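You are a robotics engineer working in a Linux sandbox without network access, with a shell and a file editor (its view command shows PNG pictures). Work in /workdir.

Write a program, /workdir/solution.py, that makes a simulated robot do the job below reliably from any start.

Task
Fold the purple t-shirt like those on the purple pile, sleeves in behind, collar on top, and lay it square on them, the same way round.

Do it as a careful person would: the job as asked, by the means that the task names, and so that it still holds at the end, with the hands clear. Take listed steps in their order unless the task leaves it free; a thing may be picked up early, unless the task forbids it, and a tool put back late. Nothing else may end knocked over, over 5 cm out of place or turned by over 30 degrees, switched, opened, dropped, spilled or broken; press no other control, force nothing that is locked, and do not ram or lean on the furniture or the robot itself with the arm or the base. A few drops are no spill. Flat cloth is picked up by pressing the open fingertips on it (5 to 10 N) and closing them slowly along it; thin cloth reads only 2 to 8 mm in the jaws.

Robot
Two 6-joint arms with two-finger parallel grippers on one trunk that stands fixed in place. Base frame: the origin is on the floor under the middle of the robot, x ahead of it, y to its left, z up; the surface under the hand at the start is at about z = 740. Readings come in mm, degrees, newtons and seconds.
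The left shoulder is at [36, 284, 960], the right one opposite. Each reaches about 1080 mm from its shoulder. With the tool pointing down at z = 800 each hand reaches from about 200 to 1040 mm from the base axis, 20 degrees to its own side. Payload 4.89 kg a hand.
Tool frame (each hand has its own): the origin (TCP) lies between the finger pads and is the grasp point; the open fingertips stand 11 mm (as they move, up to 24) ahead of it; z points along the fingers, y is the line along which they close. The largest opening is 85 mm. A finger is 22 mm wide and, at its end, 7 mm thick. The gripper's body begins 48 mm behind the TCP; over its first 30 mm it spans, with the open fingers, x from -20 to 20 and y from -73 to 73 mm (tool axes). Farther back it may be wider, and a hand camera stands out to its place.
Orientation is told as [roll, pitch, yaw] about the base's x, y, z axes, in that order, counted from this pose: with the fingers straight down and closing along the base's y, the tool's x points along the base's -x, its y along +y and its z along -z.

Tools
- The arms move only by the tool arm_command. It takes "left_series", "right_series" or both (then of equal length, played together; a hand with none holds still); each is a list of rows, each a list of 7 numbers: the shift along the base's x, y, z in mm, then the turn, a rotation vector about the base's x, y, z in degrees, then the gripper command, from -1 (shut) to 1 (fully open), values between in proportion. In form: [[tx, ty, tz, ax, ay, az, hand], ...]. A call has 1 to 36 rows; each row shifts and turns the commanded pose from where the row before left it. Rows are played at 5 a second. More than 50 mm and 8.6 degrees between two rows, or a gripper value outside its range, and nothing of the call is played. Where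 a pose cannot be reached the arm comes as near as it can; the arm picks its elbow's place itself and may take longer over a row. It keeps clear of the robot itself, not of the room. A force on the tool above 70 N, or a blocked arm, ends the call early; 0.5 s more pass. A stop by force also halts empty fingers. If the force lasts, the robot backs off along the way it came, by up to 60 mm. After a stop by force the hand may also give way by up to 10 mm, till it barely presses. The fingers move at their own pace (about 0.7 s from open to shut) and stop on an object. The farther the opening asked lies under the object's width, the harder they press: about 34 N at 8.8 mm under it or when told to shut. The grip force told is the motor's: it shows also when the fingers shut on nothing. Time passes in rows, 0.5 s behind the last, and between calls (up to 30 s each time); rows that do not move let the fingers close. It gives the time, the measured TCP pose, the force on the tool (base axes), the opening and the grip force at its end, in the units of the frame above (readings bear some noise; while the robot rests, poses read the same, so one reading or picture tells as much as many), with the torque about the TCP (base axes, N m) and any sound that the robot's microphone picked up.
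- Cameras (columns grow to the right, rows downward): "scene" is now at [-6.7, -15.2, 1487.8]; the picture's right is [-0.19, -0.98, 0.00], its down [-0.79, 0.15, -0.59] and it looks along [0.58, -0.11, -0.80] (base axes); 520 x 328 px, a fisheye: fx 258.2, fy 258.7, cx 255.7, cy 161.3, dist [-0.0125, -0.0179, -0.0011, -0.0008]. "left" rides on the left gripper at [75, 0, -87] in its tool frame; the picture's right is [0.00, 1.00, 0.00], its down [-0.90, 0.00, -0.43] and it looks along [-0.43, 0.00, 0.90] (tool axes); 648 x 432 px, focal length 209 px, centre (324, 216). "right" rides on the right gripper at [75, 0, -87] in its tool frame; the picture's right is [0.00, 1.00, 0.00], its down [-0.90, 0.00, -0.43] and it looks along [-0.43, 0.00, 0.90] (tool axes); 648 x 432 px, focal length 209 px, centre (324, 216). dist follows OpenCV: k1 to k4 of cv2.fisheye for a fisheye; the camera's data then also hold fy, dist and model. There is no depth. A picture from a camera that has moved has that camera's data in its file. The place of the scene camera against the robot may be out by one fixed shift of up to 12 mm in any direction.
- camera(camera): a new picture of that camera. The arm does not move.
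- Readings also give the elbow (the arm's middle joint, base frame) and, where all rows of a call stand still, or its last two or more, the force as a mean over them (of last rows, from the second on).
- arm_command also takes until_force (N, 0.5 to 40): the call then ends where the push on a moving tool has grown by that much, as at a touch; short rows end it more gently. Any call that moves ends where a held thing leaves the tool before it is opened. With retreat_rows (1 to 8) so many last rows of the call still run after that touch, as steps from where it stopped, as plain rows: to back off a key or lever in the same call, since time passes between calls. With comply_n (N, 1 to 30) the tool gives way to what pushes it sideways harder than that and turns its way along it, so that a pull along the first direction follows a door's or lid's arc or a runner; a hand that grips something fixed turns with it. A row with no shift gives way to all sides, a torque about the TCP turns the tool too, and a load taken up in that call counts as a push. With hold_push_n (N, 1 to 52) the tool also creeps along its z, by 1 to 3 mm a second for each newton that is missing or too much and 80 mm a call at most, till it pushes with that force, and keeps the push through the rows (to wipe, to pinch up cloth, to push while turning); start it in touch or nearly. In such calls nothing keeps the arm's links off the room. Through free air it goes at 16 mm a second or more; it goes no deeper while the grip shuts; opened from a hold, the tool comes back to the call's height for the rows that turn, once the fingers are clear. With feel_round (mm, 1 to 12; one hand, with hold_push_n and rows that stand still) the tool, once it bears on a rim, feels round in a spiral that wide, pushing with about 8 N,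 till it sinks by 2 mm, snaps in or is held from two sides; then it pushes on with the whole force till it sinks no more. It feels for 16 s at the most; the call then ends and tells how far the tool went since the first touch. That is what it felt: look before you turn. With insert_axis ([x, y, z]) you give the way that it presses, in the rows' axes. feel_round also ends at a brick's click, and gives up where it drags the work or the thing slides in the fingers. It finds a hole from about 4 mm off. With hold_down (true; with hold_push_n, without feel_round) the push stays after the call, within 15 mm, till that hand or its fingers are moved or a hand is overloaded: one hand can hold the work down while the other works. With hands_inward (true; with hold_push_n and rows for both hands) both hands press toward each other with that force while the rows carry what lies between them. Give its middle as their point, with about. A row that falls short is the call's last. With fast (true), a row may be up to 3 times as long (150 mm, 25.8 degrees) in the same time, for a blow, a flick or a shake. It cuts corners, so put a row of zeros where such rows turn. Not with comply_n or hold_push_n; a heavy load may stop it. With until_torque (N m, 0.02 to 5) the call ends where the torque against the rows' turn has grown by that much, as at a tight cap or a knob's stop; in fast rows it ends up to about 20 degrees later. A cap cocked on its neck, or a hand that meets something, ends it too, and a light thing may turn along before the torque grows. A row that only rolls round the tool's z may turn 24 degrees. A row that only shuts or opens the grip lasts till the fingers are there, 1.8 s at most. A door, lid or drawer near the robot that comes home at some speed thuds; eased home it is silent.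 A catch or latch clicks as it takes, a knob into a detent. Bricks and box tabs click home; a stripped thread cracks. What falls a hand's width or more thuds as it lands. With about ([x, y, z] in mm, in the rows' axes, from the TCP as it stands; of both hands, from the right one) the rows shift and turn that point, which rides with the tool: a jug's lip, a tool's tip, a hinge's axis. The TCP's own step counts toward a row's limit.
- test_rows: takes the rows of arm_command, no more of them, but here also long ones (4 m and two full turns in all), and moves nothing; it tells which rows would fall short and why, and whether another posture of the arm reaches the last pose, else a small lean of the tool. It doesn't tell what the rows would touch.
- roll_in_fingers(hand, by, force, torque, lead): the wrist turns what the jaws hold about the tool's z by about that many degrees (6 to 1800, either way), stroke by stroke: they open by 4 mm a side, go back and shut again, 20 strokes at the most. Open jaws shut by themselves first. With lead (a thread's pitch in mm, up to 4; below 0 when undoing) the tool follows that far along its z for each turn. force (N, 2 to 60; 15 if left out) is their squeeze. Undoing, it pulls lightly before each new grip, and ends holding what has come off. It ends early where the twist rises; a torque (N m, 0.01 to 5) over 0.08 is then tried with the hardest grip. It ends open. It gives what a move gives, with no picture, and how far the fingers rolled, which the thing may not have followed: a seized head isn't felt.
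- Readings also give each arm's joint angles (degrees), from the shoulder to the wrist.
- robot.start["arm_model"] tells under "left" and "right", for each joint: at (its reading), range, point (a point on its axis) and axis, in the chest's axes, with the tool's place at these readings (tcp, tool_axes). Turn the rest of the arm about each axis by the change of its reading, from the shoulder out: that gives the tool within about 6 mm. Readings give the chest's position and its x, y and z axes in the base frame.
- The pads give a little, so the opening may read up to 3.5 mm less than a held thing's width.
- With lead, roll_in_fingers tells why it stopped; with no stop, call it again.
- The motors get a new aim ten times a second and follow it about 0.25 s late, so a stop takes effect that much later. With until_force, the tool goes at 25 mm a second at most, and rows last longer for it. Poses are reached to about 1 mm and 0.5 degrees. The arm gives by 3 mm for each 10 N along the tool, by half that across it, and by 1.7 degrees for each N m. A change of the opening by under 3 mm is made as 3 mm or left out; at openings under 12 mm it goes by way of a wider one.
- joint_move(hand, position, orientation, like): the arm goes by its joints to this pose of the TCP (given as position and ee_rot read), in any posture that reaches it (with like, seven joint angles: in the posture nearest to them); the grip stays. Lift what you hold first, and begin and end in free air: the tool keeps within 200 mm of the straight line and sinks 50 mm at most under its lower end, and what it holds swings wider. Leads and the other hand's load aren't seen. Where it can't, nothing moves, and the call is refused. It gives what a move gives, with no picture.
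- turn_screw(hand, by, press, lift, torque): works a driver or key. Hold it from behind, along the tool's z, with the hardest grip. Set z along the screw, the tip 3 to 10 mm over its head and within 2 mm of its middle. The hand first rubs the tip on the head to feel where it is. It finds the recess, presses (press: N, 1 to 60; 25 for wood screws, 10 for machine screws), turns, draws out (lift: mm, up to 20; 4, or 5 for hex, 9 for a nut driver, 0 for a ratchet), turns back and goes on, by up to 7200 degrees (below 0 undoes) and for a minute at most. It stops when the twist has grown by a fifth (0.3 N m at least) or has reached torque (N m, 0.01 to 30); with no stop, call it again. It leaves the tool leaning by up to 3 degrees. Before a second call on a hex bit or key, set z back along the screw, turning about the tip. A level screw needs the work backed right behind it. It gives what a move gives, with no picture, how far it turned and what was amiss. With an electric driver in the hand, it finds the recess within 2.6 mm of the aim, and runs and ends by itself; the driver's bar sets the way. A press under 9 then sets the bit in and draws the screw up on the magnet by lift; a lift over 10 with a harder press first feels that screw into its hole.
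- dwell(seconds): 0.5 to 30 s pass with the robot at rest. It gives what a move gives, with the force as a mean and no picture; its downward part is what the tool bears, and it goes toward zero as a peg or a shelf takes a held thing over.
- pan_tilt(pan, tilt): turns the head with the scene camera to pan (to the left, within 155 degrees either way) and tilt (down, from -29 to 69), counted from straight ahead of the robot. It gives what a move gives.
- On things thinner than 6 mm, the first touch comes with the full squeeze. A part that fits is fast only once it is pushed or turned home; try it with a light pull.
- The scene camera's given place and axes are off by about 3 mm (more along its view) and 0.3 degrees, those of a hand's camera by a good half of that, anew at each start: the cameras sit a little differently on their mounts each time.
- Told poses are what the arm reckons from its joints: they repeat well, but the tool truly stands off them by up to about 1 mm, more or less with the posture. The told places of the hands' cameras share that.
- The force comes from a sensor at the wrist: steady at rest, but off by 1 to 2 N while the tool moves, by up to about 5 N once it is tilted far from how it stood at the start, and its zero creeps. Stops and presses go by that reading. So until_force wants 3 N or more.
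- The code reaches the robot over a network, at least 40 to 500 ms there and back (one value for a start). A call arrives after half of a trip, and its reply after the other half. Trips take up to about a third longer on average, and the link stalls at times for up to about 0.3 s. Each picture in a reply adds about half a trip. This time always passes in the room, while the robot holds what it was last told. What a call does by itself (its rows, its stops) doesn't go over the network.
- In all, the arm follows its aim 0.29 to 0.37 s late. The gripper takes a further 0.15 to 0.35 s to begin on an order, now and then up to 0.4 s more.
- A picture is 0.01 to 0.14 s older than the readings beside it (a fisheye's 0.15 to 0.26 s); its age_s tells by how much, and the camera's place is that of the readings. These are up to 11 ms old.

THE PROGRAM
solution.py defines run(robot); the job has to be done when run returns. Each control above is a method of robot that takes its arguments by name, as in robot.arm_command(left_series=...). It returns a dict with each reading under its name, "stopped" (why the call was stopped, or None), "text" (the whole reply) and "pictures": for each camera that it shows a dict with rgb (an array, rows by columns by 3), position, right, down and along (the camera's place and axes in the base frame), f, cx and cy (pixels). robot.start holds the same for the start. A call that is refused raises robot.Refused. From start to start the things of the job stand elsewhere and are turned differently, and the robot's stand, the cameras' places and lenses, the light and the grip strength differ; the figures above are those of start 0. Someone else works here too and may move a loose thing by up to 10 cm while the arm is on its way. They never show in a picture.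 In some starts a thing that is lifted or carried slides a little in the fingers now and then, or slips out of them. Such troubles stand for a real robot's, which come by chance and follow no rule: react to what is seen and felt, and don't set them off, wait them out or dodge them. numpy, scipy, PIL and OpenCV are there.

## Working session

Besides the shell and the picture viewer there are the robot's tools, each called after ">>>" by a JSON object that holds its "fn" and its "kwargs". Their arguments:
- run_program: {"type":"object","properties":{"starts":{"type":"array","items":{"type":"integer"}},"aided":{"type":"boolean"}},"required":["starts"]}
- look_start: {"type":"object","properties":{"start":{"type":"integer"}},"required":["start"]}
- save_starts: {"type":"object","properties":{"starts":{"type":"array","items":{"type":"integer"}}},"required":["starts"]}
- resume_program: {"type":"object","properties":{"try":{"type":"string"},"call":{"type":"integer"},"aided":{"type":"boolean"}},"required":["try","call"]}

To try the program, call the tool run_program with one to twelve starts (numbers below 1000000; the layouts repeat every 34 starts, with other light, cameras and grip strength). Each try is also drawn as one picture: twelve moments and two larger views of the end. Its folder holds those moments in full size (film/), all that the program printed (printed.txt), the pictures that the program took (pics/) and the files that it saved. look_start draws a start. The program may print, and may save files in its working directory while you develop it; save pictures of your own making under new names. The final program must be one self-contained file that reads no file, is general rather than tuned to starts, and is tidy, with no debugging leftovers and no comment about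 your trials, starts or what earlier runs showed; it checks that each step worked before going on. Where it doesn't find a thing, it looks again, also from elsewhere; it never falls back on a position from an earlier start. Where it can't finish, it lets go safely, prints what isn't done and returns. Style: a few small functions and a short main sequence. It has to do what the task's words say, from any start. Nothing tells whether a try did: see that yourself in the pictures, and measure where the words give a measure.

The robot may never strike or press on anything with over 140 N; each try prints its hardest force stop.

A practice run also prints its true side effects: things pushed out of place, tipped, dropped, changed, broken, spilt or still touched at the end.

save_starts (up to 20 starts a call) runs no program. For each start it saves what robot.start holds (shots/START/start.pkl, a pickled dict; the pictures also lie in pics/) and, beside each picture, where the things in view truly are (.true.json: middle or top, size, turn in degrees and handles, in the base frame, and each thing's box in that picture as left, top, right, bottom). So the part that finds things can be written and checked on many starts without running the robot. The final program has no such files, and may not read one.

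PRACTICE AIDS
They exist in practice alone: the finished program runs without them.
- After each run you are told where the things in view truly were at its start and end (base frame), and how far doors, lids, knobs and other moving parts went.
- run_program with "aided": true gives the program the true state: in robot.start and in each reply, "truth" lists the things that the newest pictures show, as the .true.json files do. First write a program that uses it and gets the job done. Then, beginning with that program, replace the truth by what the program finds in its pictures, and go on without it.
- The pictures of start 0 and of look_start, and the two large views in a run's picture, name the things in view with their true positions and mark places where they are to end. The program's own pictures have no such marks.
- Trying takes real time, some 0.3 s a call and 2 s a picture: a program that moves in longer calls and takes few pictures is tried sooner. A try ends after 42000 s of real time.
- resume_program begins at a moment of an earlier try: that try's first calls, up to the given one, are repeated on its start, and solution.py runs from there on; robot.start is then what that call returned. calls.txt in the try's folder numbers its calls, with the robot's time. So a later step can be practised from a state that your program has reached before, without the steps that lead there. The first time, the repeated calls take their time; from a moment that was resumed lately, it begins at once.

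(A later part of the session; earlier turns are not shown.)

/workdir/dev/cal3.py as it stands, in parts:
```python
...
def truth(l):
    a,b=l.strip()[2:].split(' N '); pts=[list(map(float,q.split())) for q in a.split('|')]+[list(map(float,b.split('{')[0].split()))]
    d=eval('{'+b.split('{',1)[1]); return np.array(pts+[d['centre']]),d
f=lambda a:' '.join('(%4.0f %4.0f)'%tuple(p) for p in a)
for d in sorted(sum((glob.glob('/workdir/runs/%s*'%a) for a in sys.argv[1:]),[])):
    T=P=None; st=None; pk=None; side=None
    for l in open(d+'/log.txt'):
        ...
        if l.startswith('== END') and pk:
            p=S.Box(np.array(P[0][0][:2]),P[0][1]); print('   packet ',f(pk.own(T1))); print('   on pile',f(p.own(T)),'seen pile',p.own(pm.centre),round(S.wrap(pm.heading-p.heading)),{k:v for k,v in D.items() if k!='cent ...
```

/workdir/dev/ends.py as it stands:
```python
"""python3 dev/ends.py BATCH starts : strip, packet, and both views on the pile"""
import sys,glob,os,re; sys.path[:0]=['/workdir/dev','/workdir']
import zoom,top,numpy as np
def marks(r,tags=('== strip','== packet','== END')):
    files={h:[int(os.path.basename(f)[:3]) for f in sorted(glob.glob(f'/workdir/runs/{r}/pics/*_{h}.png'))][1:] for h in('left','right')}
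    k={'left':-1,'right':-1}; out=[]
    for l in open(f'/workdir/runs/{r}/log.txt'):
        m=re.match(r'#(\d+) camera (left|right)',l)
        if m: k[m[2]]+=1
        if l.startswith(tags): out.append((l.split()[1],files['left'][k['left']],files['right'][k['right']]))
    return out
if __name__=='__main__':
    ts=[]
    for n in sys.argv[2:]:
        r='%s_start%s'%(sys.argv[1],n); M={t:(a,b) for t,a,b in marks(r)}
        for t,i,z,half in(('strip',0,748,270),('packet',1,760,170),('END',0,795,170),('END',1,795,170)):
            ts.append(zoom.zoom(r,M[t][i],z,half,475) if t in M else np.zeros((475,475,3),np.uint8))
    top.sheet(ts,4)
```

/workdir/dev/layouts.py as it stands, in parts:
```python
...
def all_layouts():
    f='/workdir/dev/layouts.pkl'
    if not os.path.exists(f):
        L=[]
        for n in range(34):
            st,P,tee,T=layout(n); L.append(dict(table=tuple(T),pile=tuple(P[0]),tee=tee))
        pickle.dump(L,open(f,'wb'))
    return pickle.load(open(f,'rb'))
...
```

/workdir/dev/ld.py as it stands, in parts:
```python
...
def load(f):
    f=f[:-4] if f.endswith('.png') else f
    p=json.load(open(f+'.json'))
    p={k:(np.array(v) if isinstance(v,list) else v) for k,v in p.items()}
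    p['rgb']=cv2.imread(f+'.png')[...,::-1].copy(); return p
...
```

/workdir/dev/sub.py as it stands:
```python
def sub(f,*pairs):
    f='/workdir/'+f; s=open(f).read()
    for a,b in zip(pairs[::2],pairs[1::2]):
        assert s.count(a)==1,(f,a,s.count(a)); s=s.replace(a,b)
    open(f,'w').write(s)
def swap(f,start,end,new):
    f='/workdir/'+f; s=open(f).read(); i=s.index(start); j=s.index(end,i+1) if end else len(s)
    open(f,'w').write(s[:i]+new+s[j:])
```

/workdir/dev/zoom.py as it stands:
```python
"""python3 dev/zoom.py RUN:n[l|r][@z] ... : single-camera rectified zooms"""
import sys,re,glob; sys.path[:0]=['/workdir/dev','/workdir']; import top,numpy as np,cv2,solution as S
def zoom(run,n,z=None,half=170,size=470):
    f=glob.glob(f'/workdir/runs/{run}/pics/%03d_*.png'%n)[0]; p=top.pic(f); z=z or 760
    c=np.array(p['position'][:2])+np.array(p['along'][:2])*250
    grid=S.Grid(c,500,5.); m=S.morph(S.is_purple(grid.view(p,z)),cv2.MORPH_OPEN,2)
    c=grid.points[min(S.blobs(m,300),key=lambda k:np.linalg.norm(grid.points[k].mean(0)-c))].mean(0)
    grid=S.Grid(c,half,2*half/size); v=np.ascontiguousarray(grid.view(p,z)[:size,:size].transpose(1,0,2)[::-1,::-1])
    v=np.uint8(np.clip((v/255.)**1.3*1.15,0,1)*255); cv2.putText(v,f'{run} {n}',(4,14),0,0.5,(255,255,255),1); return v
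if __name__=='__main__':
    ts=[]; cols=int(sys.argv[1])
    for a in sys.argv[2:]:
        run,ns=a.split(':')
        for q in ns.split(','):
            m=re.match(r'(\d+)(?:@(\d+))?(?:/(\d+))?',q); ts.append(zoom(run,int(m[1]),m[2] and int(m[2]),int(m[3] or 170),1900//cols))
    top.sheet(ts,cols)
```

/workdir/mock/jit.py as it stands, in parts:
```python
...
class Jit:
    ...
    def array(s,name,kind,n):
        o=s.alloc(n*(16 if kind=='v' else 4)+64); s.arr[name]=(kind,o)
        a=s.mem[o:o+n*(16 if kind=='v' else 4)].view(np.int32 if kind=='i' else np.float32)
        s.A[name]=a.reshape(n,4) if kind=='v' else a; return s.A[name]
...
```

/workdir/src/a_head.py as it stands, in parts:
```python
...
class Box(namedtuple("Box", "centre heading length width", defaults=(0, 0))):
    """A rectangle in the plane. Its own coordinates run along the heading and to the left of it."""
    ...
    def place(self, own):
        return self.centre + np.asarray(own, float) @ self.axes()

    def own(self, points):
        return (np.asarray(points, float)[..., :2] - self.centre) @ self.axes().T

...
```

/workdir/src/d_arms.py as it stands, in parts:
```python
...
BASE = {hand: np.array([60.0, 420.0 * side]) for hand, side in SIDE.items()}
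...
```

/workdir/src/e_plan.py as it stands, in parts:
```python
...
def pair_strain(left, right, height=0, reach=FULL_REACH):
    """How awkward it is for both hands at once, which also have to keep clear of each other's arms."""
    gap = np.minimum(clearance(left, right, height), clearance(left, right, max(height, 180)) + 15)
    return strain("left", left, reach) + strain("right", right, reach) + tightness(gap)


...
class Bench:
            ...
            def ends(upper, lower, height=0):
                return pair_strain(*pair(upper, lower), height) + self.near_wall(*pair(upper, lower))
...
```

```bash
cd /workdir; grep -a '     T\|     P' runs/017_start155/log.txt | tail -5; sed -i "s/d\['centre'\]/d.get('centre') or d.get('middle') or d.get('top')/" dev/cal3.py; python3 dev/cal3.py 015 016 017
```

```text
     T 804 219 1007 | 707 182 1001 | 783 245 915 | 713 200 924 N 777 208 1009 {'centre': [754.0, 233.0, 907.0], 'corners': [[650.0, 196.0, 824.0], [692.0, 156.0, 1006.0], [850.0, 277.0, 992.0], [806.0, 337.0, 835.0]], 'top_z': 1037.0, 'lies_open': 0.1}
     T 386 38 1028 | 347 -58 1022 | 350 41 935 | 335 -40 941 N 375 10 1030 {'centre': [338.0, 12.0, 929.0], 'corners': [[289.0, -89.0, 848.0], [357.0, -88.0, 1028.0], [376.0, 112.0, 1015.0], [293.0, 121.0, 861.0]], 'top_z': 1060.0, 'lies_open': 0.11}
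     T 565 13 792 | 528 -85 802 | 458 18 793 | 453 -59 795 N 560 -18 801 {'centre': [447.0, -6.0, 794.0], 'corners': [[335.0, -96.0, 788.0], [539.0, -114.0, 803.0], [565.0, 72.0, 790.0], [364.0, 113.0, 797.0]], 'top_z': 838.0, 'lies_open': 0.26}
     T 565 7 787 | 538 -87 796 | 457 18 793 | 452 -59 795 N 562 -17 788 {'centre': [446.0, -5.0, 794.0], 'corners': [[334.0, -97.0, 796.0], [552.0, -114.0, 790.0], [566.0, 79.0, 793.0], [363.0, 113.0, 793.0]], 'top_z': 827.0, 'lies_open': 0.26}
     T 565 7 785 | 546 -87 794 | 458 18 793 | 452 -59 795 N 562 -17 786 {'centre': [446.0, -5.0, 794.0], 'corners': [[334.0, -96.0, 796.0], [553.0, -116.0, 783.0], [569.0, 83.0, 783.0], [362.0, 113.0, 793.0]], 'top_z': 819.0, 'lies_open': 0.27}Traceback (most recent call last):
  File "/workdir/dev/cal3.py", line 13, in <module>
    if l.startswith('     T'): T,D=truth(l)
                                   ~~~~~^^^
  File "/workdir/dev/cal3.py", line 8, in truth
    d=eval('{'+b.split('{',1)[1]); return np.array(pts+[d.get('centre') or d.get('middle') or d.get('top')]),d
                                          ~~~~~~~~^^^^^^^^^^^^^^^^^^^^^^^^^^^^^^^^^^^^^^^^^^^^^^^^^^^^^^^^^^
ValueError: setting an array element with a sequence. The requested array has an inhomogeneous shape after 1 dimensions. The detected shape was (6,) + inhomogeneous part.
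```

```bash
cd /workdir; python3 - <<'EOF'
import sys; sys.path.insert(0,'/workdir/dev')
from sub import sub
sub('dev/cal3.py',"return np.array(pts+[d.get('centre') or d.get('middle') or d.get('top')]),d","return (np.array(pts+[d['centre']]+d['corners']) if 'centre' in d and len(pts)==5 and len(pts[0])==3 else None),d",
"T,D=truth(l)","T,D=truth(l) if truth(l)[0] is not None else (T,D)","if k!='centre'","if k[0]!='c'",
"f=lambda a:' '.join('(%4.0f %4.0f)'%tuple(p) for p in a)","f=lambda a:'hem %s slv %s neck %s mid %s box %s'%tuple(''.join('(%4.0f%5.0f)'%tuple(p) for p in q) for q in (a[:2],a[2:4],a[4:5],a[5:6],a[6:]))")
EOF
python3 dev/cal3.py 015 016 017
```

```text
Traceback (most recent call last):
  File "/workdir/dev/cal3.py", line 13, in <module>
    if l.startswith('     T'): T,D=truth(l) if truth(l)[0] is not None else (T,D)
                                                                               ^
NameError: name 'D' is not defined. Did you mean: 'd'?
```

```bash
cd /workdir; sed -i 's/T=P=None;/T=P=D=None;/' dev/cal3.py; python3 dev/cal3.py 015 016 017
```

```text
/015_start24 slide 0 NoneTraceback (most recent call last):
  File "/workdir/dev/cal3.py", line 19, in <module>
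    pk=box(l); T1=T; print(d[-12:],'slide',slide,rd); print('   strip  ',f(st.own(T0))); print('   folded ',f(st.own(T)-(slide,0)),'box',st.own(pk.centre)-(slide,0),round(S.wrap(pk.heading-st.heading-180)),np.array(pk[2:]),'top',D.get('top_z'))
                                                                           ~~~~~~^^^^
  File "/workdir/solution.py", line 64, in own
    return (np.asarray(points, float)[..., :2] - self.centre) @ self.axes().T
            ~~~~~~~~~~~~~~~~~~~~~~~~~^^^^^^^^^
IndexError: too many indices for array: array is 0-dimensional, but 1 were indexed
```

```bash
cd /workdir; grep -a '     T' runs/017_start155/log.txt | sed -n '1p;30p;50,52p' | cut -c1-330;  grep -a '     T' runs/015_start24/log.txt | tail -2 | cut -c1-330
```

```text
     T 435 333 742 | 530 196 742 | 552 213 756 | 506 348 741 N 608 188 748 {'centre': [514.0, 270.0, 766.0], 'corners': [[433.0, 336.0, 750.0], [468.0, 161.0, 760.0], [650.0, 232.0, 746.0], [487.0, 386.0, 747.0]], 'top_z': 822.0, 'lies_open': 0.2}
     T 790 168 747 | 922 446 742 | 601 574 743 | 478 312 741 N 427 507 743 {'centre': [628.0, 411.0, 746.0], 'corners': [[403.0, 359.0, 748.0], [790.0, 168.0, 747.0], [930.0, 452.0, 742.0], [544.0, 626.0, 746.0]], 'top_z': 774.0, 'lies_open': 0.85}
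     T 565 7 785 | 546 -87 794 | 458 18 793 | 452 -59 795 N 562 -17 786 {'centre': [446.0, -5.0, 794.0], 'corners': [[334.0, -96.0, 796.0], [553.0, -116.0, 783.0], [569.0, 83.0, 783.0], [362.0, 113.0, 793.0]], 'top_z': 819.0, 'lies_open': 0.27}
     T 617 -335 788 | 615 -439 796 | 509 -342 788 | 537 -417 791 N 640 -381 783 {'top_z': 826.0, 'lies_open': 0.27}
     T 617 -335 788 | 615 -439 796 | 509 -342 788 | 537 -417 791 N 640 -381 783 {'top_z': 825.0, 'lies_open': 0.27}
```

```bash
cd /workdir; python3 - <<'EOF'
import sys; sys.path.insert(0,'/workdir/dev')
from sub import sub
sub('dev/cal3.py',"np.array(pts+[d['centre']]+d['corners']) if 'centre' in d and len(pts)==5","np.array(pts+[d.get('centre',[np.nan]*3)]+d.get('corners',[])) if len(pts)==5")
EOF
python3 dev/cal3.py 015 016 017
```

```text
/015_start24 slide 0 None
   strip   hem (  11  -33)(   0   73) slv ( 341  -23)( 366   55) neck ( 467    9) mid ( nan  nan) box 
   folded  hem (  22  -32)(  13   73) slv ( 109  -28)(  94   48) neck (  46    7) mid ( nan  nan) box  box [120.  -1.] 2 [214. 203.] top 789.0Traceback (most recent call last):
  File "/workdir/dev/cal3.py", line 22, in <module>
    p=S.Box(np.array(P[0][0][:2]),P[0][1]); print('   packet ',f(pk.own(T1))); print('   on pile',f(p.own(T)),'seen pile',p.own(pm.centre),round(S.wrap(pm.heading-p.heading)),{k:v for k,v in D.items() if k[0]!='c'})
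                     ~^^^
TypeError: 'NoneType' object is not subscriptable
```

```bash
cd /workdir; grep -ac '     P' runs/01[567]*/log.txt | tr '\n' ' '; python3 - <<'EOF'
import sys; sys.path.insert(0,'/workdir/dev')
from sub import sub
sub('dev/cal3.py',"p=S.Box(np.array(P[0][0][:2]),P[0][1]);","p=S.Box(np.array(P[0][0][:2]),P[0][1]) if P else pm;")
EOF
python3 dev/cal3.py 015 016 017
```

```text
runs/015_start24/log.txt:0 runs/016_start102/log.txt:1 runs/016_start106/log.txt:1 runs/016_start111/log.txt:1 runs/016_start115/log.txt:1 runs/016_start118/log.txt:1 runs/016_start122/log.txt:1 runs/016_start127/log.txt:1 runs/016_start133/log.txt:1 runs/017_start138/log.txt:1 runs/017_start141/log.txt:1 runs/017_start143/log.txt:1 runs/017_start144/log.txt:1 runs/017_start146/log.txt:1 runs/017_start148/log.txt:1 runs/017_start155/log.txt:1 runs/017_start165/log.txt:1 /015_start24 slide 0 None
   strip   hem (  11  -33)(   0   73) slv ( 341  -23)( 366   55) neck ( 467    9) mid ( nan  nan) box 
   folded  hem (  22  -32)(  13   73) slv ( 109  -28)(  94   48) neck (  46    7) mid ( nan  nan) box  box [120.  -1.] 2 [214. 203.] top 789.0
   packet  hem (  99   28)( 104  -77) slv (  12   27)(  24  -50) neck (  74  -11) mid ( nan  nan) box 
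   on pile hem (  79   30)(  84  -74) slv ( -28   16)(   5  -57) neck ( 105  -15) mid ( nan  nan) box  seen pile [0. 0.] 0 {'top_z': 825.0, 'lies_open': 0.27}
016_start102 slide 75 None
   strip   hem (   9    9)(  33   60) slv ( 345   -6)( 357   50) neck ( 466    5) mid ( 256   14) box ( 452  -75)( 442  100)(  13   87)(  -7  -96)
   folded  hem (  14    8)(  37   64) slv (  98   -0)( 105   48) neck (  35   -0) mid ( 122   13) box ( 227 -112)( 212  106)(  18   91)(  -4  -95) box [113.   1.] -1 [212. 213.] top 794.0
   packet  hem (  98   -4)(  77  -60) slv (  15    2)(   8  -47) neck (  78    4) mid (  -9  -12) box (-117  110)( -97 -107)(  97  -87)( 114   99)
   on pile hem (  47   88)( -90  134) slv ( -40  -24)( -27  -34) neck ( 110    0) mid ( -32   16) box (-111  132)( -86 -108)(  77 -105)(  86   99) seen pile [ 1. -3.] -2 {'top_z': 843.0, 'lies_open': 0.27}
016_start122 slide 150 None
   strip   hem (  11  -32)(   3  105) slv ( 331  -22)( 350   66) neck ( 450   17) mid ( 250    1) box ( 455  -72)( 455   86)(  -1  114)(   8 -100)
   folded  hem (  17  -30)(   7  102) slv ( 142   95)(  92   59) neck (  15   13) mid ( 114    3) box ( 212  -98)( 202  109)(   3  111)(   7 -105) box [109.   2.] 1 [217. 220.] top 790.0
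   packet  hem (  93   30)( 101 -102) slv ( -35  -92)(  16  -57) neck (  93  -13) mid (  -5   -1) box (-101  102)( -95 -106)( 104 -111)( 104  105)
   on pile hem (  70   28)(  79 -107) slv ( -56  -90)( -36  -23) neck (  84  -13) mid ( -22    6) box (-118  116)(-120  -97)(  79 -107)(  87   99) seen pile [-0. -1.] -2 {'top_z': 822.0, 'lies_open': 0.27}
016_start127 slide 150 None
   strip   hem (  -1  -57)(  28   35) slv ( 394  -39)( 351   22) neck ( 470   -4) mid ( 256   -3) box ( 458  -82)( 465  105)(   4   91)(  -5  -95)
   folded  hem (  -1  -35)(  28   55) slv (  42   80)( 151  -66) neck ( -22   11) mid ( 108   15) box ( 209  -91)( 215  120)( -16  118)(  -9  -74) box [97. 16.] -1 [231. 209.] top 790.0
   packet  hem (  97   53)(  69  -37) slv (  56  -63)( -56   81) neck ( 119    8) mid ( -11    1) box (-114  105)(-116 -106)( 115 -100)( 104   92)
   on pile hem (  76   57)(  49  -31) slv (  30  -62)( -62   95) neck (  82   -8) mid ( -24   10) box (-130  -95)(  77 -110)(  78   93)(-121  117) seen pile [1. 1.] -2 {'top_z': 827.0, 'lies_open': 0.27}
016_start133 slide 150 None
   strip   hem (  -7 -101)(  25   40) slv ( 395  -30)( 338    7) neck ( 461   -6) mid ( 251   -2) box ( 445  -96)( 451  109)(   6  105)( -10 -114)
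   folded  hem (   5 -100)(  39   33) slv (  54   12)( 182  -84) neck (  45  -14) mid ( 123   -6) box ( 231 -104)( 222  106)(  15  101)(   4 -117) box [121.  -3.] 1 [221. 217.] top 801.0
   packet  hem ( 117   95)(  82  -38) slv (  67  -16)( -60   81) neck (  76    9) mid (  -2    3) box (-108  103)(-103 -107)( 105 -106)( 118  112)
   on pile hem (  95   94)(  57  -50) slv (  44  -21)( -79   78) neck ( 112    3) mid ( -19   -3) box (-122 -116)(  95 -113)(  95  103)(-124   98) seen pile [-2.  0.] -2 {'top_z': 827.0, 'lies_open': 0.29}
017_start138 slide 150 {'left': 3.5, 'right': 6.5} op2 side right
   strip   hem (   3  -34)( -13   83) slv ( 345  -39)( 379   52) neck ( 467    5) mid ( 250   -3) box ( 465  -98)( 455   98)( -13  102)(  16 -119)
   folded  hem (   9  -29)(  -7   89) slv (  99  -34)(  56   50) neck ( -12    4) mid ( 107    2) box ( 215 -101)( 211  111)(  -8  111)(  -7 -100) box [103.   8.] 1 [231. 216.] top 775.0
   packet  hem (  94   35)( 108  -84) slv (   5   42)(  45  -43) neck ( 115    1) mid (  -4    6) box (-110  111)(-111 -100)( 109 -106)( 112  106)
   on pile hem ( -56 -118)(  78  -95) slv ( -47  -37)( -19   12) neck ( 103   -7) mid ( -36  -24) box (-101   89)(-123 -118)(  94  -88)( 104  100) seen pile [ 1. -2.] -2 {'top_z': 843.0, 'lies_open': 0.29}
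017_start141 slide 225 {'left': 6.1, 'right': 4.4} op2 side left
   strip   hem ( -11  -90)(  10   25) slv ( 378  -49)( 330    3) neck ( 455   -3) mid ( 244   -1) box ( 443  -90)( 452  102)(   7   99)(  -8 -110)
   folded  hem ( -20  -78)(   3   27) slv (  90  -48)( 169   -2) neck (  17   -4) mid ( 118    2) box ( 220  -89)( 213  104)(  -0  104)( -18 -102) box [103.   2.] 1 [227. 193.] top 787.0
   packet  hem ( 124   78)( 100  -26) slv (  14   49)( -66    4) neck (  86    5) mid ( -15   -0) box (-116   92)(-111 -101)( 102 -104)( 122  102)
   on pile hem ( 107   71)(  79  -41) slv ( -18   29)( -93   -1) neck (  39  -10) mid ( -41   -8) box (-142   80)(-131 -110)(  68 -106)( 105   91) seen pile [-2.  1.] -3 {'top_z': 840.0, 'lies_open': 0.27}
017_start143 slide 300 {'left': 2.4, 'right': 6.0} op2 side left
   strip   hem (  -3  -41)(  13   30) slv ( 375  -55)( 360   41) neck ( 469   -1) mid ( 252    1) box ( 463  -94)( 461  102)(   6   98)(  -4  -92)
   folded  hem (  -7  -34)(   5   36) slv (  94  -56)(  92   42) neck (  -2  -10) mid ( 112    7) box ( 226  -87)( 215  114)(   0  112)(  -8  -85) box [108.   8.] 3 [228. 206.] top 775.0
   packet  hem ( 116   36)( 101  -34) slv (  17   63)(  14  -35) neck ( 110   12) mid (  -5    1) box (-114  100)(-113 -101)( 102 -109)( 120   87)
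   on pile hem (  94   35)(  58  -56) slv (   1   55)( -23  -29) neck (  87    5) mid ( -24   -0) box (-131 -103)(  76 -111)(  86   98)(-131   98) seen pile [ 0. -2.] -2 {'top_z': 817.0, 'lies_open': 0.27}
017_start144 slide 0 {'left': 3.5, 'right': 6.3} op2 side right
   strip   hem (   2  -20)(  -7   84) slv ( 323   15)( 380   55) neck ( 457    5) mid ( 242    4) box ( 444   80)( -10   94)(  16 -107)( 445  -86)
   folded  hem (  15  -26)(  -1   94) slv ( 115   22)(  77   58) neck (  21    6) mid ( 124    5) box ( 225   97)(  -0  103)(  32 -116)( 234  -90) box [118.   1.] 2 [216. 206.] top 790.0
   packet  hem ( 104   25)( 117  -96) slv (   3  -21)(  40  -58) neck (  97   -8) mid (  -6   -4) box (-110  -93)( 116 -105)(  89  115)(-113   94)
   on pile hem (  85   25)(  94  -98) slv ( -36  -17)(  14  -59) neck (  80   -7) mid ( -23    1) box (-115  113)(-133  -75)(  93 -109)(  78  114) seen pile [-0. -2.] -1 {'top_z': 828.0, 'lies_open': 0.26}
017_start146 slide 225 {'left': 2.4, 'right': 6.4} op2 side left
   strip   hem ( -11  -77)(  30   47) slv ( 396  -46)( 351   28) neck ( 471  -13) mid ( 256    1) box ( 450  -98)( 468   99)(  19  110)(  -8 -103)
   folded  hem ( -14  -52)(  25   58) slv (  71  -40)( 151  -84) neck (  11  -30) mid ( 115    4) box ( 223  -92)( 213  115)(  14  126)(  24 -122) box [105.   9.] 2 [235. 227.] top 776.0
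   packet  hem ( 120   57)(  79  -52) slv (  36   48)( -43   94) neck (  95   36) mid (  -9    5) box (-115  103)(-110 -104)(  87 -119)(  85  128)
   on pile hem (  92   56)(  54  -43) slv (  12   -9)( -60  103) neck (  87   33) mid ( -27    9) box (-131  112)(-125  -99)(  68  -97)( 100   91) seen pile [ 1. -0.] -1 {'top_z': 822.0, 'lies_open': 0.27}
017_start148 slide 300 {'left': 4.4, 'right': 3.1} op2 side left
   strip   hem ( -25  -94)(  10   74) slv ( 362  -49)( 333   34) neck ( 448   -6) mid ( 238    5) box ( 435 -101)( 449  100)(   3  101)( -21 -102)
   folded  hem ( -30 -111)(  10   59) slv ( 128   54)( 160  -63) neck (  36   -4) mid ( 125    1) box ( 214 -113)( 223  103)(  -2   98)( -30 -111) box [108.  -4.] -2 [238. 218.] top 780.0
   packet  hem ( 135  111)( 100  -60) slv ( -18  -58)( -53   58) neck (  73    3) mid ( -17   -5) box (-109  107)(-112 -110)( 113  -98)( 135  111)
   on pile hem (  97   92)(  79  -64) slv ( -34  -57)( -94   43) neck ( -15  -40) mid ( -48  -17) box (-156   70)(-110 -126)(  77 -102)(  92  114) seen pile [-2. -3.] -1 {'top_z': 851.0, 'lies_open': 0.29}
017_start155 slide 0 {'left': 2.8, 'right': 3.9} op2 side right
   strip   hem (   0  -22)( -10   57) slv ( 351  -33)( 364   51) neck ( 463   -4) mid ( 246    1) box ( 445  103)( -14   95)(  11 -107)( 454  -91)
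   folded  hem (   1  -18)(  -9   63) slv ( 106  -26)(  96   59) neck (   7   -7) mid ( 117    6) box ( 207  117)(  -6  104)(   5 -105)( 218  -93) box [109.   6.] 3 [218. 208.] top 783.0
   packet  hem ( 110   17)( 114  -64) slv (   5   31)(  10  -54) neck ( 102    6) mid (  -8   -0) box (-104 -105)( 110 -104)( 110  104)(-103  105)
   on pile hem (  94   24)(  85  -72) slv ( -14   24)( -11  -53) neck (  94   -0) mid ( -23   -0) box (-125 -103)(  95 -100)(  90  100)(-119  108) seen pile [-0. -3.] -2 {'top_z': 819.0, 'lies_open': 0.27}
017_start165 slide 150 {'left': 4.2, 'right': 7.2} op2 side right
   strip   hem (  -3  -31)( -14   71) slv ( 346  -26)( 359   55) neck ( 463    1) mid ( 244    2) box ( 457  -91)( 450   89)( -14   99)(  11 -109)
   folded  hem (  -5  -11)( -18   95) slv ( 119  -22)( 103   56) neck (   4    8) mid ( 115    5) box ( 218 -104)( 213  109)( -16  125)( -15  -97) box [102.   8.] -1 [230. 215.] top 778.0
   packet  hem ( 106   21)( 122  -85) slv ( -18   29)(   0  -48) neck (  97    2) mid ( -14    2) box (-119  109)(-109 -104)( 120 -115)( 114  107)
   on pile hem (  85   26)(  95  -90) slv ( -37   24)( -27  -45) neck (  71    0) mid ( -31    3) box (-132 -101)(  95 -117)(  98  100)(-134  114) seen pile [ 0. -0.] -2 {'top_z': 820.0, 'lies_open': 0.29}
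```

```bash
cd /workdir; for n in 138 141 143 144 146 148 155 165; do echo "-- $n"; grep -a '^#\|^== slide\|^== op4' runs/017_start$n/log.txt | grep -a -B2 -A1 '^== slide\|^== op4' | grep -a '^#' | sed 's/arm_co  //; s/real=[0-9]* //' | cut -c1-150; done
```

```text
-- 138
#80 t=211.3 l(296 120 774|-0 -0 -19|F -0 0 0|o 40.5) r(456 70 774|0 0 161|F 1 -1 0|o 48.1) 
#81 t=215.4 l(297 120 768|-0 -0 -19|F -1 2 10|o 3.5) r(456 71 768|-0 0 161|F 1 1 9|o 6.5) 
#82 t=221.0 l(385 380 778|-25 0 -19|F -1 1 4|o 3.2) r(536 311 779|8 4 161|F 0 0 4|o 5.9) 
#91 t=237.9 l(397 384 779|0 -0 -18|F -0 0 1|o 54.3) r(552 330 778|-0 0 -11|F 1 0 -0|o 54.0) 
#92 t=242.8 l(397 384 773|-0 -0 -18|F 0 0 11|o 6.8) r(552 330 770|-0 0 -11|F -0 -2 11|o 8.9) 
#93 t=246.5 l(341 213 1039|0 0 -18|F -0 -0 0|o 6.5) r(496 158 1037|0 0 -11|F 1 -0 -1|o 8.1) 
-- 141
#75 t=211.3 l(503 101 774|0 0 -44|F 0 0 0|o 48.3) r(606 -15 774|-0 0 136|F -1 0 0|o 39.7) 
#76 t=217.8 l(504 101 768|0 -0 -44|F 1 1 9|o 6.1) r(608 -14 768|-0 0 136|F -0 1 8|o 4.4) 
#77 t=222.5 l(616 219 776|-25 -0 -44|F -1 2 2|o 4.4) r(732 118 778|10 3 136|F -1 0 2|o 4.0) 
#86 t=239.0 l(641 252 778|0 0 -44|F 0 0 1|o 54.0) r(744 121 778|0 0 136|F -1 0 0|o 54.0) 
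#87 t=243.6 l(641 251 769|0 0 -44|F 1 -2 10|o 7.1) r(744 121 771|0 -0 136|F -0 -1 10|o 7.6) 
#88 t=247.2 l(519 123 1032|0 0 -44|F 0 0 -0|o 7.1) r(621 -8 1031|0 -0 136|F -1 0 -0|o 7.1) 
-- 143
#83 t=196.7 l(606 125 774|-0 -0 -41|F 0 0 2|o 48.4) r(723 18 774|-0 0 139|F 0 -0 1|o 40.4) 
#84 t=203.1 l(606 126 768|0 -0 -41|F -1 1 10|o 2.4) r(724 20 768|-1 0 139|F -0 1 9|o 6.0) 
#85 t=207.9 l(678 209 777|-25 0 -41|F 1 0 3|o 2.4) r(794 105 778|3 6 139|F -3 -1 7|o 4.0) 
#94 t=221.7 l(689 223 778|0 0 -38|F -0 0 2|o 54.5) r(807 110 778|0 -2 -25|F -0 -0 1|o 54.5) 
#95 t=225.0 l(689 223 770|0 -0 -38|F 0 0 10|o 3.6) r(808 110 772|0 -2 -25|F -1 -2 12|o 8.8) 
#96 t=228.4 l(578 83 1034|-0 0 -38|F 0 -0 0|o 3.6) r(697 -30 1031|0 0 -25|F -0 0 0|o 7.6) 
-- 144
#98 t=218.7 l(420 355 774|-0 -0 -109|F -0 -1 -0|o 40.2) r(379 207 774|0 0 71|F 0 0 0|o 48.3) 
#99 t=225.0 l(421 354 768|0 -0 -109|F 0 -1 9|o 3.5) r(379 208 769|-0 -0 71|F 2 2 9|o 6.3) 
#100 t=229.4 l(795 222 778|-25 0 -109|F -1 -2 2|o 3.5) r(734 83 777|25 0 71|F -0 0 3|o 4.9) 
#109 t=241.1 l(798 230 778|0 0 -108|F -0 -0 -0|o 53.9) r(757 71 778|0 0 72|F 0 0 0|o 53.9) 
#110 t=244.6 l(798 230 771|0 0 -108|F -2 -0 11|o 7.3) r(757 72 771|0 -0 72|F -1 1 9|o 3.8) 
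#111 t=247.5 l(638 281 1014|0 0 -108|F -1 -1 -1|o 5.9) r(595 120 1014|0 1 72|F 0 0 -1|o 3.8) 
-- 146
#50 t=124.3 l(483 128 774|-0 0 -30|F -0 -0 0|o 48.4) r(621 40 775|-0 0 150|F -0 0 0|o 40.0) 
#51 t=130.6 l(483 127 768|-0 -0 -30|F 2 -3 9|o 2.4) r(622 41 768|-0 0 150|F 0 1 9|o 6.4) 
#52 t=136.3 l(573 284 776|-25 0 -30|F 0 -1 0|o 2.4) r(713 207 779|3 6 150|F -1 -2 6|o 5.2) 
#61 t=150.5 l(588 304 778|0 0 -29|F 1 -0 0|o 54.0) r(726 217 778|0 -4 -15|F 0 -0 -0|o 54.0) 
#62 t=154.4 l(588 304 768|0 0 -28|F -0 0 10|o 4.4) r(726 218 772|0 -5 -15|F 1 -1 11|o 6.8) 
#63 t=157.7 l(501 142 1045|0 0 -28|F -0 -0 0|o 4.4) r(640 54 1041|0 0 -15|F -1 0 -1|o 6.4) 
-- 148
#84 t=214.8 l(600 210 775|0 0 -28|F 1 -1 0|o 48.4) r(743 124 774|0 0 152|F 0 -0 0|o 40.0) 
#85 t=221.2 l(600 210 768|0 -0 -28|F 1 -0 10|o 4.4) r(743 125 767|-0 0 152|F 1 1 9|o 3.1) 
#86 t=227.4 l(637 283 778|-25 0 -28|F 0 -2 1|o 3.9) r(778 207 778|-9 12 151|F -1 0 3|o 3.1) 
#95 t=246.4 l(659 325 778|0 0 -30|F 0 0 0|o 54.3) r(786 231 780|0 -22 5|F -0 -0 0|o 54.1) 
#96 t=252.8 l(660 324 766|0 0 -30|F -2 1 11|o 4.4) r(787 230 772|0 -22 5|F -1 -2 10|o 6.5) 
#97 t=256.3 l(566 162 1049|0 0 -30|F 0 -0 -0|o 3.9) r(702 68 1047|0 0 5|F -0 0 -1|o 4.4) 
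-- 155
#74 t=204.6 l(702 491 774|-0 -0 32|F 0 0 0|o 40.0) r(568 394 777|0 -14 32|F 0 -0 -0|o 48.1) 
#75 t=207.7 l(703 490 768|-0 -0 32|F 1 -0 8|o 2.8) r(568 395 769|0 -14 32|F 2 0 9|o 3.9) 
#76 t=211.6 l(916 135 775|11 -9 32|F 8 2 -2|o 2.8) r(774 60 778|24 -2 31|F -11 -4 6|o 3.9) 
#85 t=230.9 l(922 135 778|-0 0 35|F 0 -0 0|o 54.1) r(790 37 778|0 0 35|F -0 -0 -0|o 54.5) 
#86 t=235.5 l(922 135 772|-0 -0 35|F 0 1 10|o 7.1) r(789 39 771|0 -0 35|F 0 3 10|o 6.0) 
#87 t=238.7 l(825 274 1016|-0 0 35|F 0 -0 -0|o 6.9) r(692 175 1016|0 -4 35|F 1 0 -1|o 6.0) 
-- 165
#62 t=157.3 l(324 147 775|-0 0 -21|F 0 -0 0|o 39.9) r(470 103 774|-0 0 159|F 0 -0 0|o 47.9) 
#63 t=163.7 l(325 147 768|-0 0 -21|F -1 -0 9|o 4.2) r(470 105 769|-0 0 159|F 0 1 8|o 7.2) 
#64 t=168.4 l(420 403 778|-25 -0 -21|F -0 -2 2|o 4.2) r(552 326 778|5 5 159|F -1 -0 3|o 4.9) 
#73 t=182.0 l(429 414 779|-0 -0 -22|F 0 -0 1|o 54.0) r(579 357 780|0 -10 3|F 0 0 -0|o 54.3) 
#74 t=188.3 l(429 413 772|-0 0 -22|F -1 -2 10|o 8.0) r(580 357 770|-0 -10 3|F 0 -2 10|o 5.7) 
#75 t=191.6 l(361 247 1038|0 0 -22|F 0 -0 -1|o 6.8) r(515 191 1035|0 0 3|F -0 0 -2|o 5.3) 
```

```bash
cd /workdir; for n in 138 143 146 165; do echo "-- $n"; grep -a '^#\|^==' runs/017_start$n/log.txt | grep -a -A5 '^== END' | grep -a '^#' | sed 's/arm_co  //; s/real=[0-9]* //' | cut -c1-190; done; grep -a -A12 '^== op1 reads \[2.4, 7.6' runs/017_start138/log.txt | grep -av '     T' | cut -c1-220 | head -5; python3 - <<'EOF'
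import json,glob
for f in sorted(glob.glob('/workdir/shots/*/pics/*scene.true.json'))[:3]:
    d=json.load(open(f)); print([{k:v for k,v in t.items() if k!='box'} for t in (d if isinstance(d,list) else d.get('things',d)) if 'folded' in t['name']])
EOF
```

```text
-- 138
#102 t=269.4 l(474 -65 1192|0 -0 -90|F 0 -0 0|o 85.3) r(440 -450 1181|0 0 0|F 1 0 0|o 85.3) 
#103 t=272.2 l(474 -194 830|-0 0 -88|F -0 -0 1|o 39.7) r(440 -450 1181|0 0 0|F 0 -0 0|o 85.3) 
#104 t=277.9 l(474 -194 812|-0 0 -88|F -1 -0 4|o 1.9) r(440 -450 1181|0 0 0|F 0 -1 0|o 85.3) 
#105 t=286.8 l(405 128 856|1 0 -88|F 0 -0 0|o 1.6) r(440 -450 1181|0 0 0|F 1 -1 0|o 85.3) 
#106 t=288.4 l(321 98 776|0 0 -88|F 0 -0 1|o 1.6) r(440 -450 1181|0 0 0|F 0 -1 1|o 85.3) 
-- 143
#105 t=248.2 l(439 450 1183|-0 -1 -0|F -1 -0 2|o 84.8) r(682 -407 1192|-0 0 90|F 0 0 1|o 85.2) 
#106 t=250.8 l(440 450 1182|0 -0 -0|F 0 -0 2|o 84.8) r(681 -276 830|0 0 85|F 0 -0 2|o 40.0) 
#107 t=257.1 l(440 450 1182|0 -0 -0|F -0 -0 1|o 84.8) r(681 -276 815|-0 0 85|F 0 0 4|o 2.4) 
#108 t=265.7 l(440 450 1182|0 -0 -0|F -0 -0 1|o 84.8) r(878 -43 821|0 -0 85|F -0 -0 1|o 2.0) 
#109 t=266.9 l(440 450 1182|0 -0 -0|F -0 -0 1|o 84.8) r(923 -82 776|-4 -2 85|F -0 0 1|o 2.0) 
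-- 146
#72 t=176.8 l(448 -80 1193|0 -0 -90|F -0 -0 0|o 85.2) r(440 -450 1182|0 0 0|F -0 0 0|o 85.2) 
#73 t=179.4 l(449 -210 829|-0 0 -76|F 0 -1 1|o 40.4) r(440 -450 1182|0 0 0|F 0 0 -0|o 85.2) 
#74 t=185.7 l(450 -211 812|-0 0 -76|F 0 0 5|o 0.8) r(440 -449 1182|0 0 0|F -0 0 -0|o 85.2) 
#75 t=188.4 l(450 -210 814|-0 0 -76|F -1 -0 2|o 33.5) r(440 -449 1182|0 0 0|F -0 0 -0|o 34.4) 
-- 165
#84 t=211.4 l(398 8 1192|-0 -0 -90|F 1 -1 0|o 85.1) r(439 -450 1182|0 -0 0|F 0 0 0|o 85.1) 
#85 t=214.1 l(399 -122 831|-0 -0 -94|F 0 -0 1|o 39.9) r(439 -450 1182|0 -0 0|F 0 0 0|o 85.1) 
#86 t=216.2 l(400 -122 826|-0 -0 -94|F 0 0 1|o 0.0) r(439 -450 1182|0 -0 0|F 0 0 0|o 85.1) 
#87 t=218.0 l(400 -122 826|-0 -0 -94|F 1 0 0|o 33.8) r(439 -450 1182|0 -0 0|F 0 0 -0|o 33.4) 
== op1 reads [2.4, 7.6]
#42 arm_co  t=123.7 real=2161 l(360 474 875|0 0 76|F 0 -0 -0|o 4.9) r(720 364 870|5 -35 31|F 2 -2 -0|o 0.8) stopped in row 4 (right hand): the held thing left the tool; the commanded pose is now the measured one
== TROUBLE the cloth slipped, or a hand was stopped
#43 arm_co  t=125.0 real=2195 l(360 474 832|0 0 76|F 0 0 0|o 4.9) r(721 364 829|6 -32 31|F 2 -1 -0|o 0.8) 
#44 arm_co  t=126.8 real=2237 l(360 474 832|0 0 76|F 0 -0 0|o 34.0) r(721 364 828|6 -32 31|F 1 -1 0|o 33.5) 
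[{'name': 'folded purple t-shirt', 'centre': [500.0, -315.0, 771.0], 'size': [215.0, 244.0, 21.0], 'yaw': -76.0, 'tilt': 0, 'foot_top_z': [761.0, 781.0]}, {'name': 'folded purple t-shirt', 'centre': [511.0, -302.0, 750.0], 'size': [215.0, 244.0, 21.0], 'yaw': -78.0, 'tilt': 0, 'foot_top_z': [738.0, 762.0]}]
[{'name': 'folded purple t-shirt', 'centre': [526.0, -178.0, 771.0], 'size': [215.0, 244.0, 21.0], 'yaw': -129.0, 'tilt': 0, 'foot_top_z': [761.0, 781.0]}, {'name': 'folded purple t-shirt', 'centre': [541.0, -180.0, 750.0], 'size': [215.0, 244.0, 21.0], 'yaw': -131.0, 'tilt': 0, 'foot_top_z': [738.0, 762.0]}]
[{'name': 'folded purple t-shirt', 'centre': [448.0, -210.0, 771.0], 'size': [215.0, 244.0, 21.0], 'yaw': -74.0, 'tilt': 0, 'foot_top_z': [761.0, 781.0]}, {'name': 'folded purple t-shirt', 'centre': [458.0, -197.0, 750.0], 'size': [215.0, 244.0, 21.0], 'yaw': -76.0, 'tilt': 0, 'foot_top_z': [738.0, 762.0]}]
```

View /workdir/runs/017_start155/film.png

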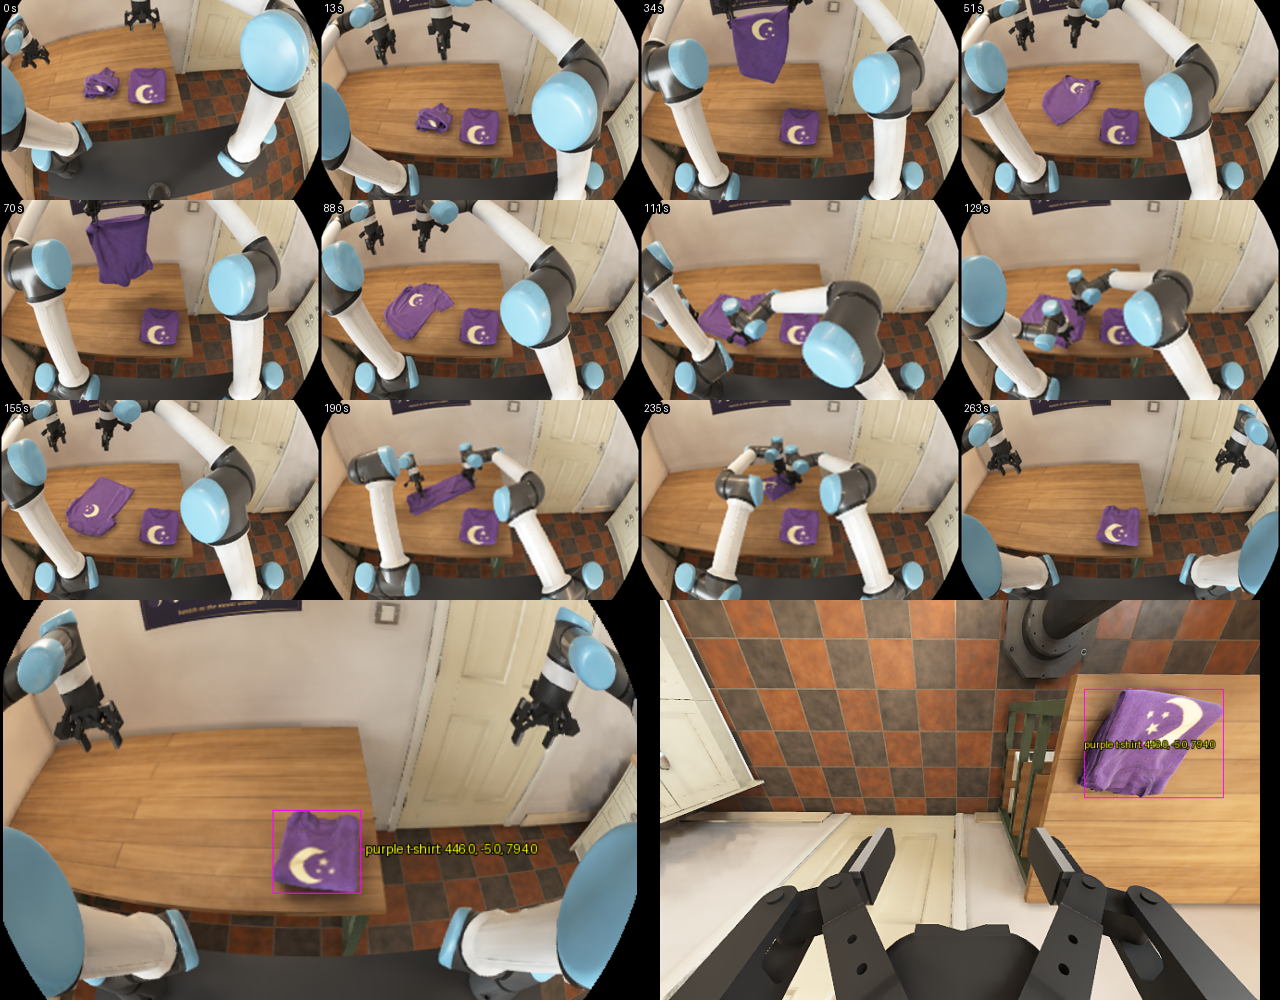

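```bash
cd /workdir
cat dev/plans.py; python3 - <<'EOF'
import pickle,sys,numpy as np; sys.path.insert(0,'/workdir'); import solution as S
np.set_printoptions(suppress=True,precision=0,legacy='1.25')
L=pickle.load(open('dev/layouts.pkl','rb'))
for n in range(34):
    t,p=L[n][:2]; t=S.Box(*t); p=S.Box(*p)
    c=lambda s:float(S.pair_strain(p.place((70,82+s)),p.place((70,-82+s)),57))
    print(n,p.centre,round(p.heading),'own',t.own(p.centre),round(t.heading),np.round(t[2:]),'dl',round(np.linalg.norm(p.place((70,82))-S.BASE['left'])),'dr',round(np.linalg.norm(p.place((70,-82))-S.BASE['right'])),[round(c(s),1) for s in(0,100,200,250,300,350)])
EOF
```

```text
import sys,time;sys.path[:0]=['/workdir/dev','/workdir/mock','/workdir']
from layouts import all_layouts,canvas,px,mont
import numpy as np,cv2,solution as S
from multiprocessing import Pool
K=7.
def draw(im,frame,poly,col): cv2.polylines(im,[px(frame.place(poly),K)],True,col,1)
def lay(bench,hang,width,side):
    return S.plan_lay(bench,hang,width,side)
def one(n):
    l=all_layouts()[n]; t=time.time(); b=S.Bench(S.Box(*l['table']),S.Box(l['pile'][0],l['pile'][1],215,200)); t=time.time()-t; ims=[]; txt=f'{n} t{t:.1f} '
    for hang,w in ((S.BY_ANY,460),(S.BY_HEM,330),(S.BY_SHOULDERS,220),(S.BY_SIDE,430)):
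        im=canvas(l,K)
        for side,col in ((1,(0,120,0)),(-1,(0,0,0))):
            c,f=lay(b,hang,w,side); m=w/2+hang.margin; d=min(hang.depth,460)
            draw(im,f,[(0,m),(d,m),(d,-m),(0,-m)],col)
            for h,cc in zip(S.HANDS,((255,0,0),(0,0,255))): cv2.circle(im,px(f.place((0,side*S.SIDE[h]*w/2)),K),3,cc,-1)
            txt+='%5.1f'%c
        txt+=' |'; ims.append(im)
    for hand in S.HANDS:
        im=canvas(l,K)
        for side,col in ((1,(0,120,0)),(-1,(0,0,0))):
            c,f=b.plans[hand,side]; draw(im,f,S.PATTERN[S.PATTERN[:,1]*side>-102],col); txt+='%5.1f'%c
        ims.append(im)
    return txt,ims
if __name__=='__main__':
    ns=[int(a) for a in sys.argv[1:]] or range(34)
    R=Pool(2).map(one,ns)
    print('any+- | hem | shoulders | side | left+- right+-')
    for t,_ in R: print(t)
    cv2.imwrite('/tmp/m.png',mont(sum((i for _,i in R),[]),6,None,[n for n in ns for _ in range(6)]))Traceback (most recent call last):
  File "<stdin>", line 5, in <module>
KeyError: slice(None, 2, None)
```

```bash
cd /workdir; python3 - <<'EOF'
import sys,numpy as np; sys.path[:0]=['/workdir/dev','/workdir']; import solution as S
from layouts import all_layouts
np.set_printoptions(suppress=True,precision=0,legacy='1.25')
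L=all_layouts()
for n in range(34):
    l=L[n]; t=S.Box(*l['table']); p=S.Box(np.array(l['pile'][0]),l['pile'][1])
    c=lambda s:float(S.pair_strain(p.place((70,82+s)),p.place((70,-82+s)),57))
    print(n,p.centre,round(p.heading),'own',t.own(p.centre),round(t.heading),'dl',round(np.linalg.norm(p.place((70,82))-S.BASE['left'])),'dr',round(np.linalg.norm(p.place((70,-82))-S.BASE['right'])),[round(c(s),1) for s in(0,100,200,250,300,350)])
EOF
```

```text
0 [ 500. -315.] 14 own [-658.  136.] 90 dl 804 dr 529 [0.0, 0.0, 0.0, 0.0, 0.0, 0.0]
1 [ 526. -178.] -39 own [-530.  140.] 45 dl 813 dr 488 [0.0, 0.0, 0.0, 0.0, 0.0, 0.0]
2 [ 473. -192.] 4 own [-396.  153.] 90 dl 710 dr 511 [0.0, 0.0, 0.0, 0.0, 0.0, 0.0]
3 [ 724. -675.] 2 own [-627.  118.] 90 dl 1247 dr 809 [111.6, 68.6, 27.8, 8.2, 0.7, 0.4]
4 [ 482. -256.] 19 own [-542.  131.] 89 dl 738 dr 526 [0.0, 0.0, 0.0, 0.0, 0.0, 0.0]
5 [ 550. -241.] -1 own [-505.  136.] 90 dl 807 dr 567 [0.0, 0.0, 0.0, 0.0, 0.0, 0.0]
6 [ 610. -174.] -48 own [-540.  141.] 47 dl 884 dr 554 [0.0, 0.0, 0.1, 0.2, 0.3, 0.6]
7 [ 681. -274.] -3 own [-655.  167.] 92 dl 929 dr 689 [0.1, 0.0, 0.0, 0.0, 0.0, 0.0]
8 [ 490. -215.] 9 own [-665.  154.] 90 dl 729 dr 529 [0.0, 0.0, 0.0, 0.0, 0.0, 0.0]
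9 [ 548. -153.] 15 own [-495.   90.] 90 dl 715 dr 612 [0.0, 0.0, 0.0, 0.0, 0.0, 0.0]
10 [ 448. -210.] 16 own [-504.  196.] 90 dl 686 dr 501 [0.0, 0.0, 0.0, 0.0, 0.0, 0.0]
11 [ 498. -263.] 11 own [-551.  158.] 90 dl 767 dr 530 [0.0, 0.0, 0.0, 0.0, 0.0, 0.0]
12 [ 721. -194.] 4 own [-554.   62.] 90 dl 897 dr 751 [0.0, 0.0, 0.0, 0.0, 0.0, 0.0]
13 [461. -62.] -44 own [-562.  214.] 46 dl 693 dr 467 [0.0, 0.0, 0.0, 0.0, 0.0, 0.2]
14 [ 784. -458.] -5 own [-615.   48.] 90 dl 1134 dr 797 [52.0, 20.1, 0.8, 0.5, 0.3, 0.2]
15 [ 505. -250.] 4 own [-655.  230.] 91 dl 774 dr 529 [0.0, 0.0, 0.0, 0.0, 0.0, 0.0]
16 [632. -68.] -4 own [-608.  108.] 90 dl 767 dr 689 [0.0, 0.0, 0.0, 0.0, 0.0, 0.0]
17 [ 546. -356.] 4 own [-500.   98.] 90 dl 882 dr 562 [0.0, 0.0, 0.0, 0.0, 0.0, 0.0]
18 [ 593. -311.] 1 own [-490.  121.] 90 dl 884 dr 605 [0.0, 0.0, 0.0, 0.0, 0.0, 0.0]
19 [469.  -7.] -6 own [-577.  241.] 90 dl 601 dr 571 [0.0, 0.0, 0.0, 0.0, 0.0, 0.0]
20 [ 711. -196.] 2 own [-519.   76.] 90 dl 893 dr 738 [0.0, 0.0, 0.0, 0.0, 0.0, 0.0]
21 [ 591. -251.] 9 own [-491.  146.] 90 dl 825 dr 621 [0.0, 0.0, 0.0, 0.0, 0.0, 0.0]
22 [ 449. -336.] -4 own [-449.  201.] 92 dl 823 dr 453 [0.0, 0.0, 0.0, 0.0, 0.0, 0.0]
23 [ 527. -161.] -52 own [-477.  157.] 45 dl 821 dr 471 [0.0, 0.0, 0.0, 0.0, 0.1, 0.2]
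24 [ 534. -361.] -2 own [-595.  122.] 90 dl 889 dr 542 [0.0, 0.0, 0.0, 0.0, 0.0, 0.0]
25 [ 368. -238.] -6 own [-497.  231.] 90 dl 700 dr 381 [0.0, 0.0, 0.0, 0.0, 0.0, 0.0]
26 [ 447. -252.] -13 own [-654.  159.] 90 dl 771 dr 443 [0.0, 0.0, 0.0, 0.0, 0.0, 0.0]
27 [ 573. -173.] -6 own [-551.  119.] 90 dl 787 dr 595 [0.0, 0.0, 0.0, 0.0, 0.0, 0.0]
28 [ 585. -243.] -53 own [-496.  158.] 44 dl 921 dr 507 [0.1, 0.2, 0.3, 0.4, 0.6, 0.9]
29 [ 399. -122.] -2 own [-620.  203.] 90 dl 619 dr 459 [0.0, 0.0, 0.0, 0.0, 0.0, 0.0]
30 [ 499. -325.] 7 own [-575.  106.] 90 dl 823 dr 519 [0.0, 0.0, 0.0, 0.0, 0.0, 0.0]
31 [ 655. -340.] -5 own [-460.   85.] 90 dl 959 dr 658 [0.3, 0.0, 0.0, 0.0, 0.0, 0.0]
32 [ 453. -485.] -38 own [-416.  223.] 45 dl 1014 dr 434 [0.8, 0.4, 0.3, 0.2, 0.2, 0.2]
33 [ 536. -251.] 4 own [-593.  156.] 90 dl 796 dr 559 [0.0, 0.0, 0.0, 0.0, 0.0, 0.0]
```

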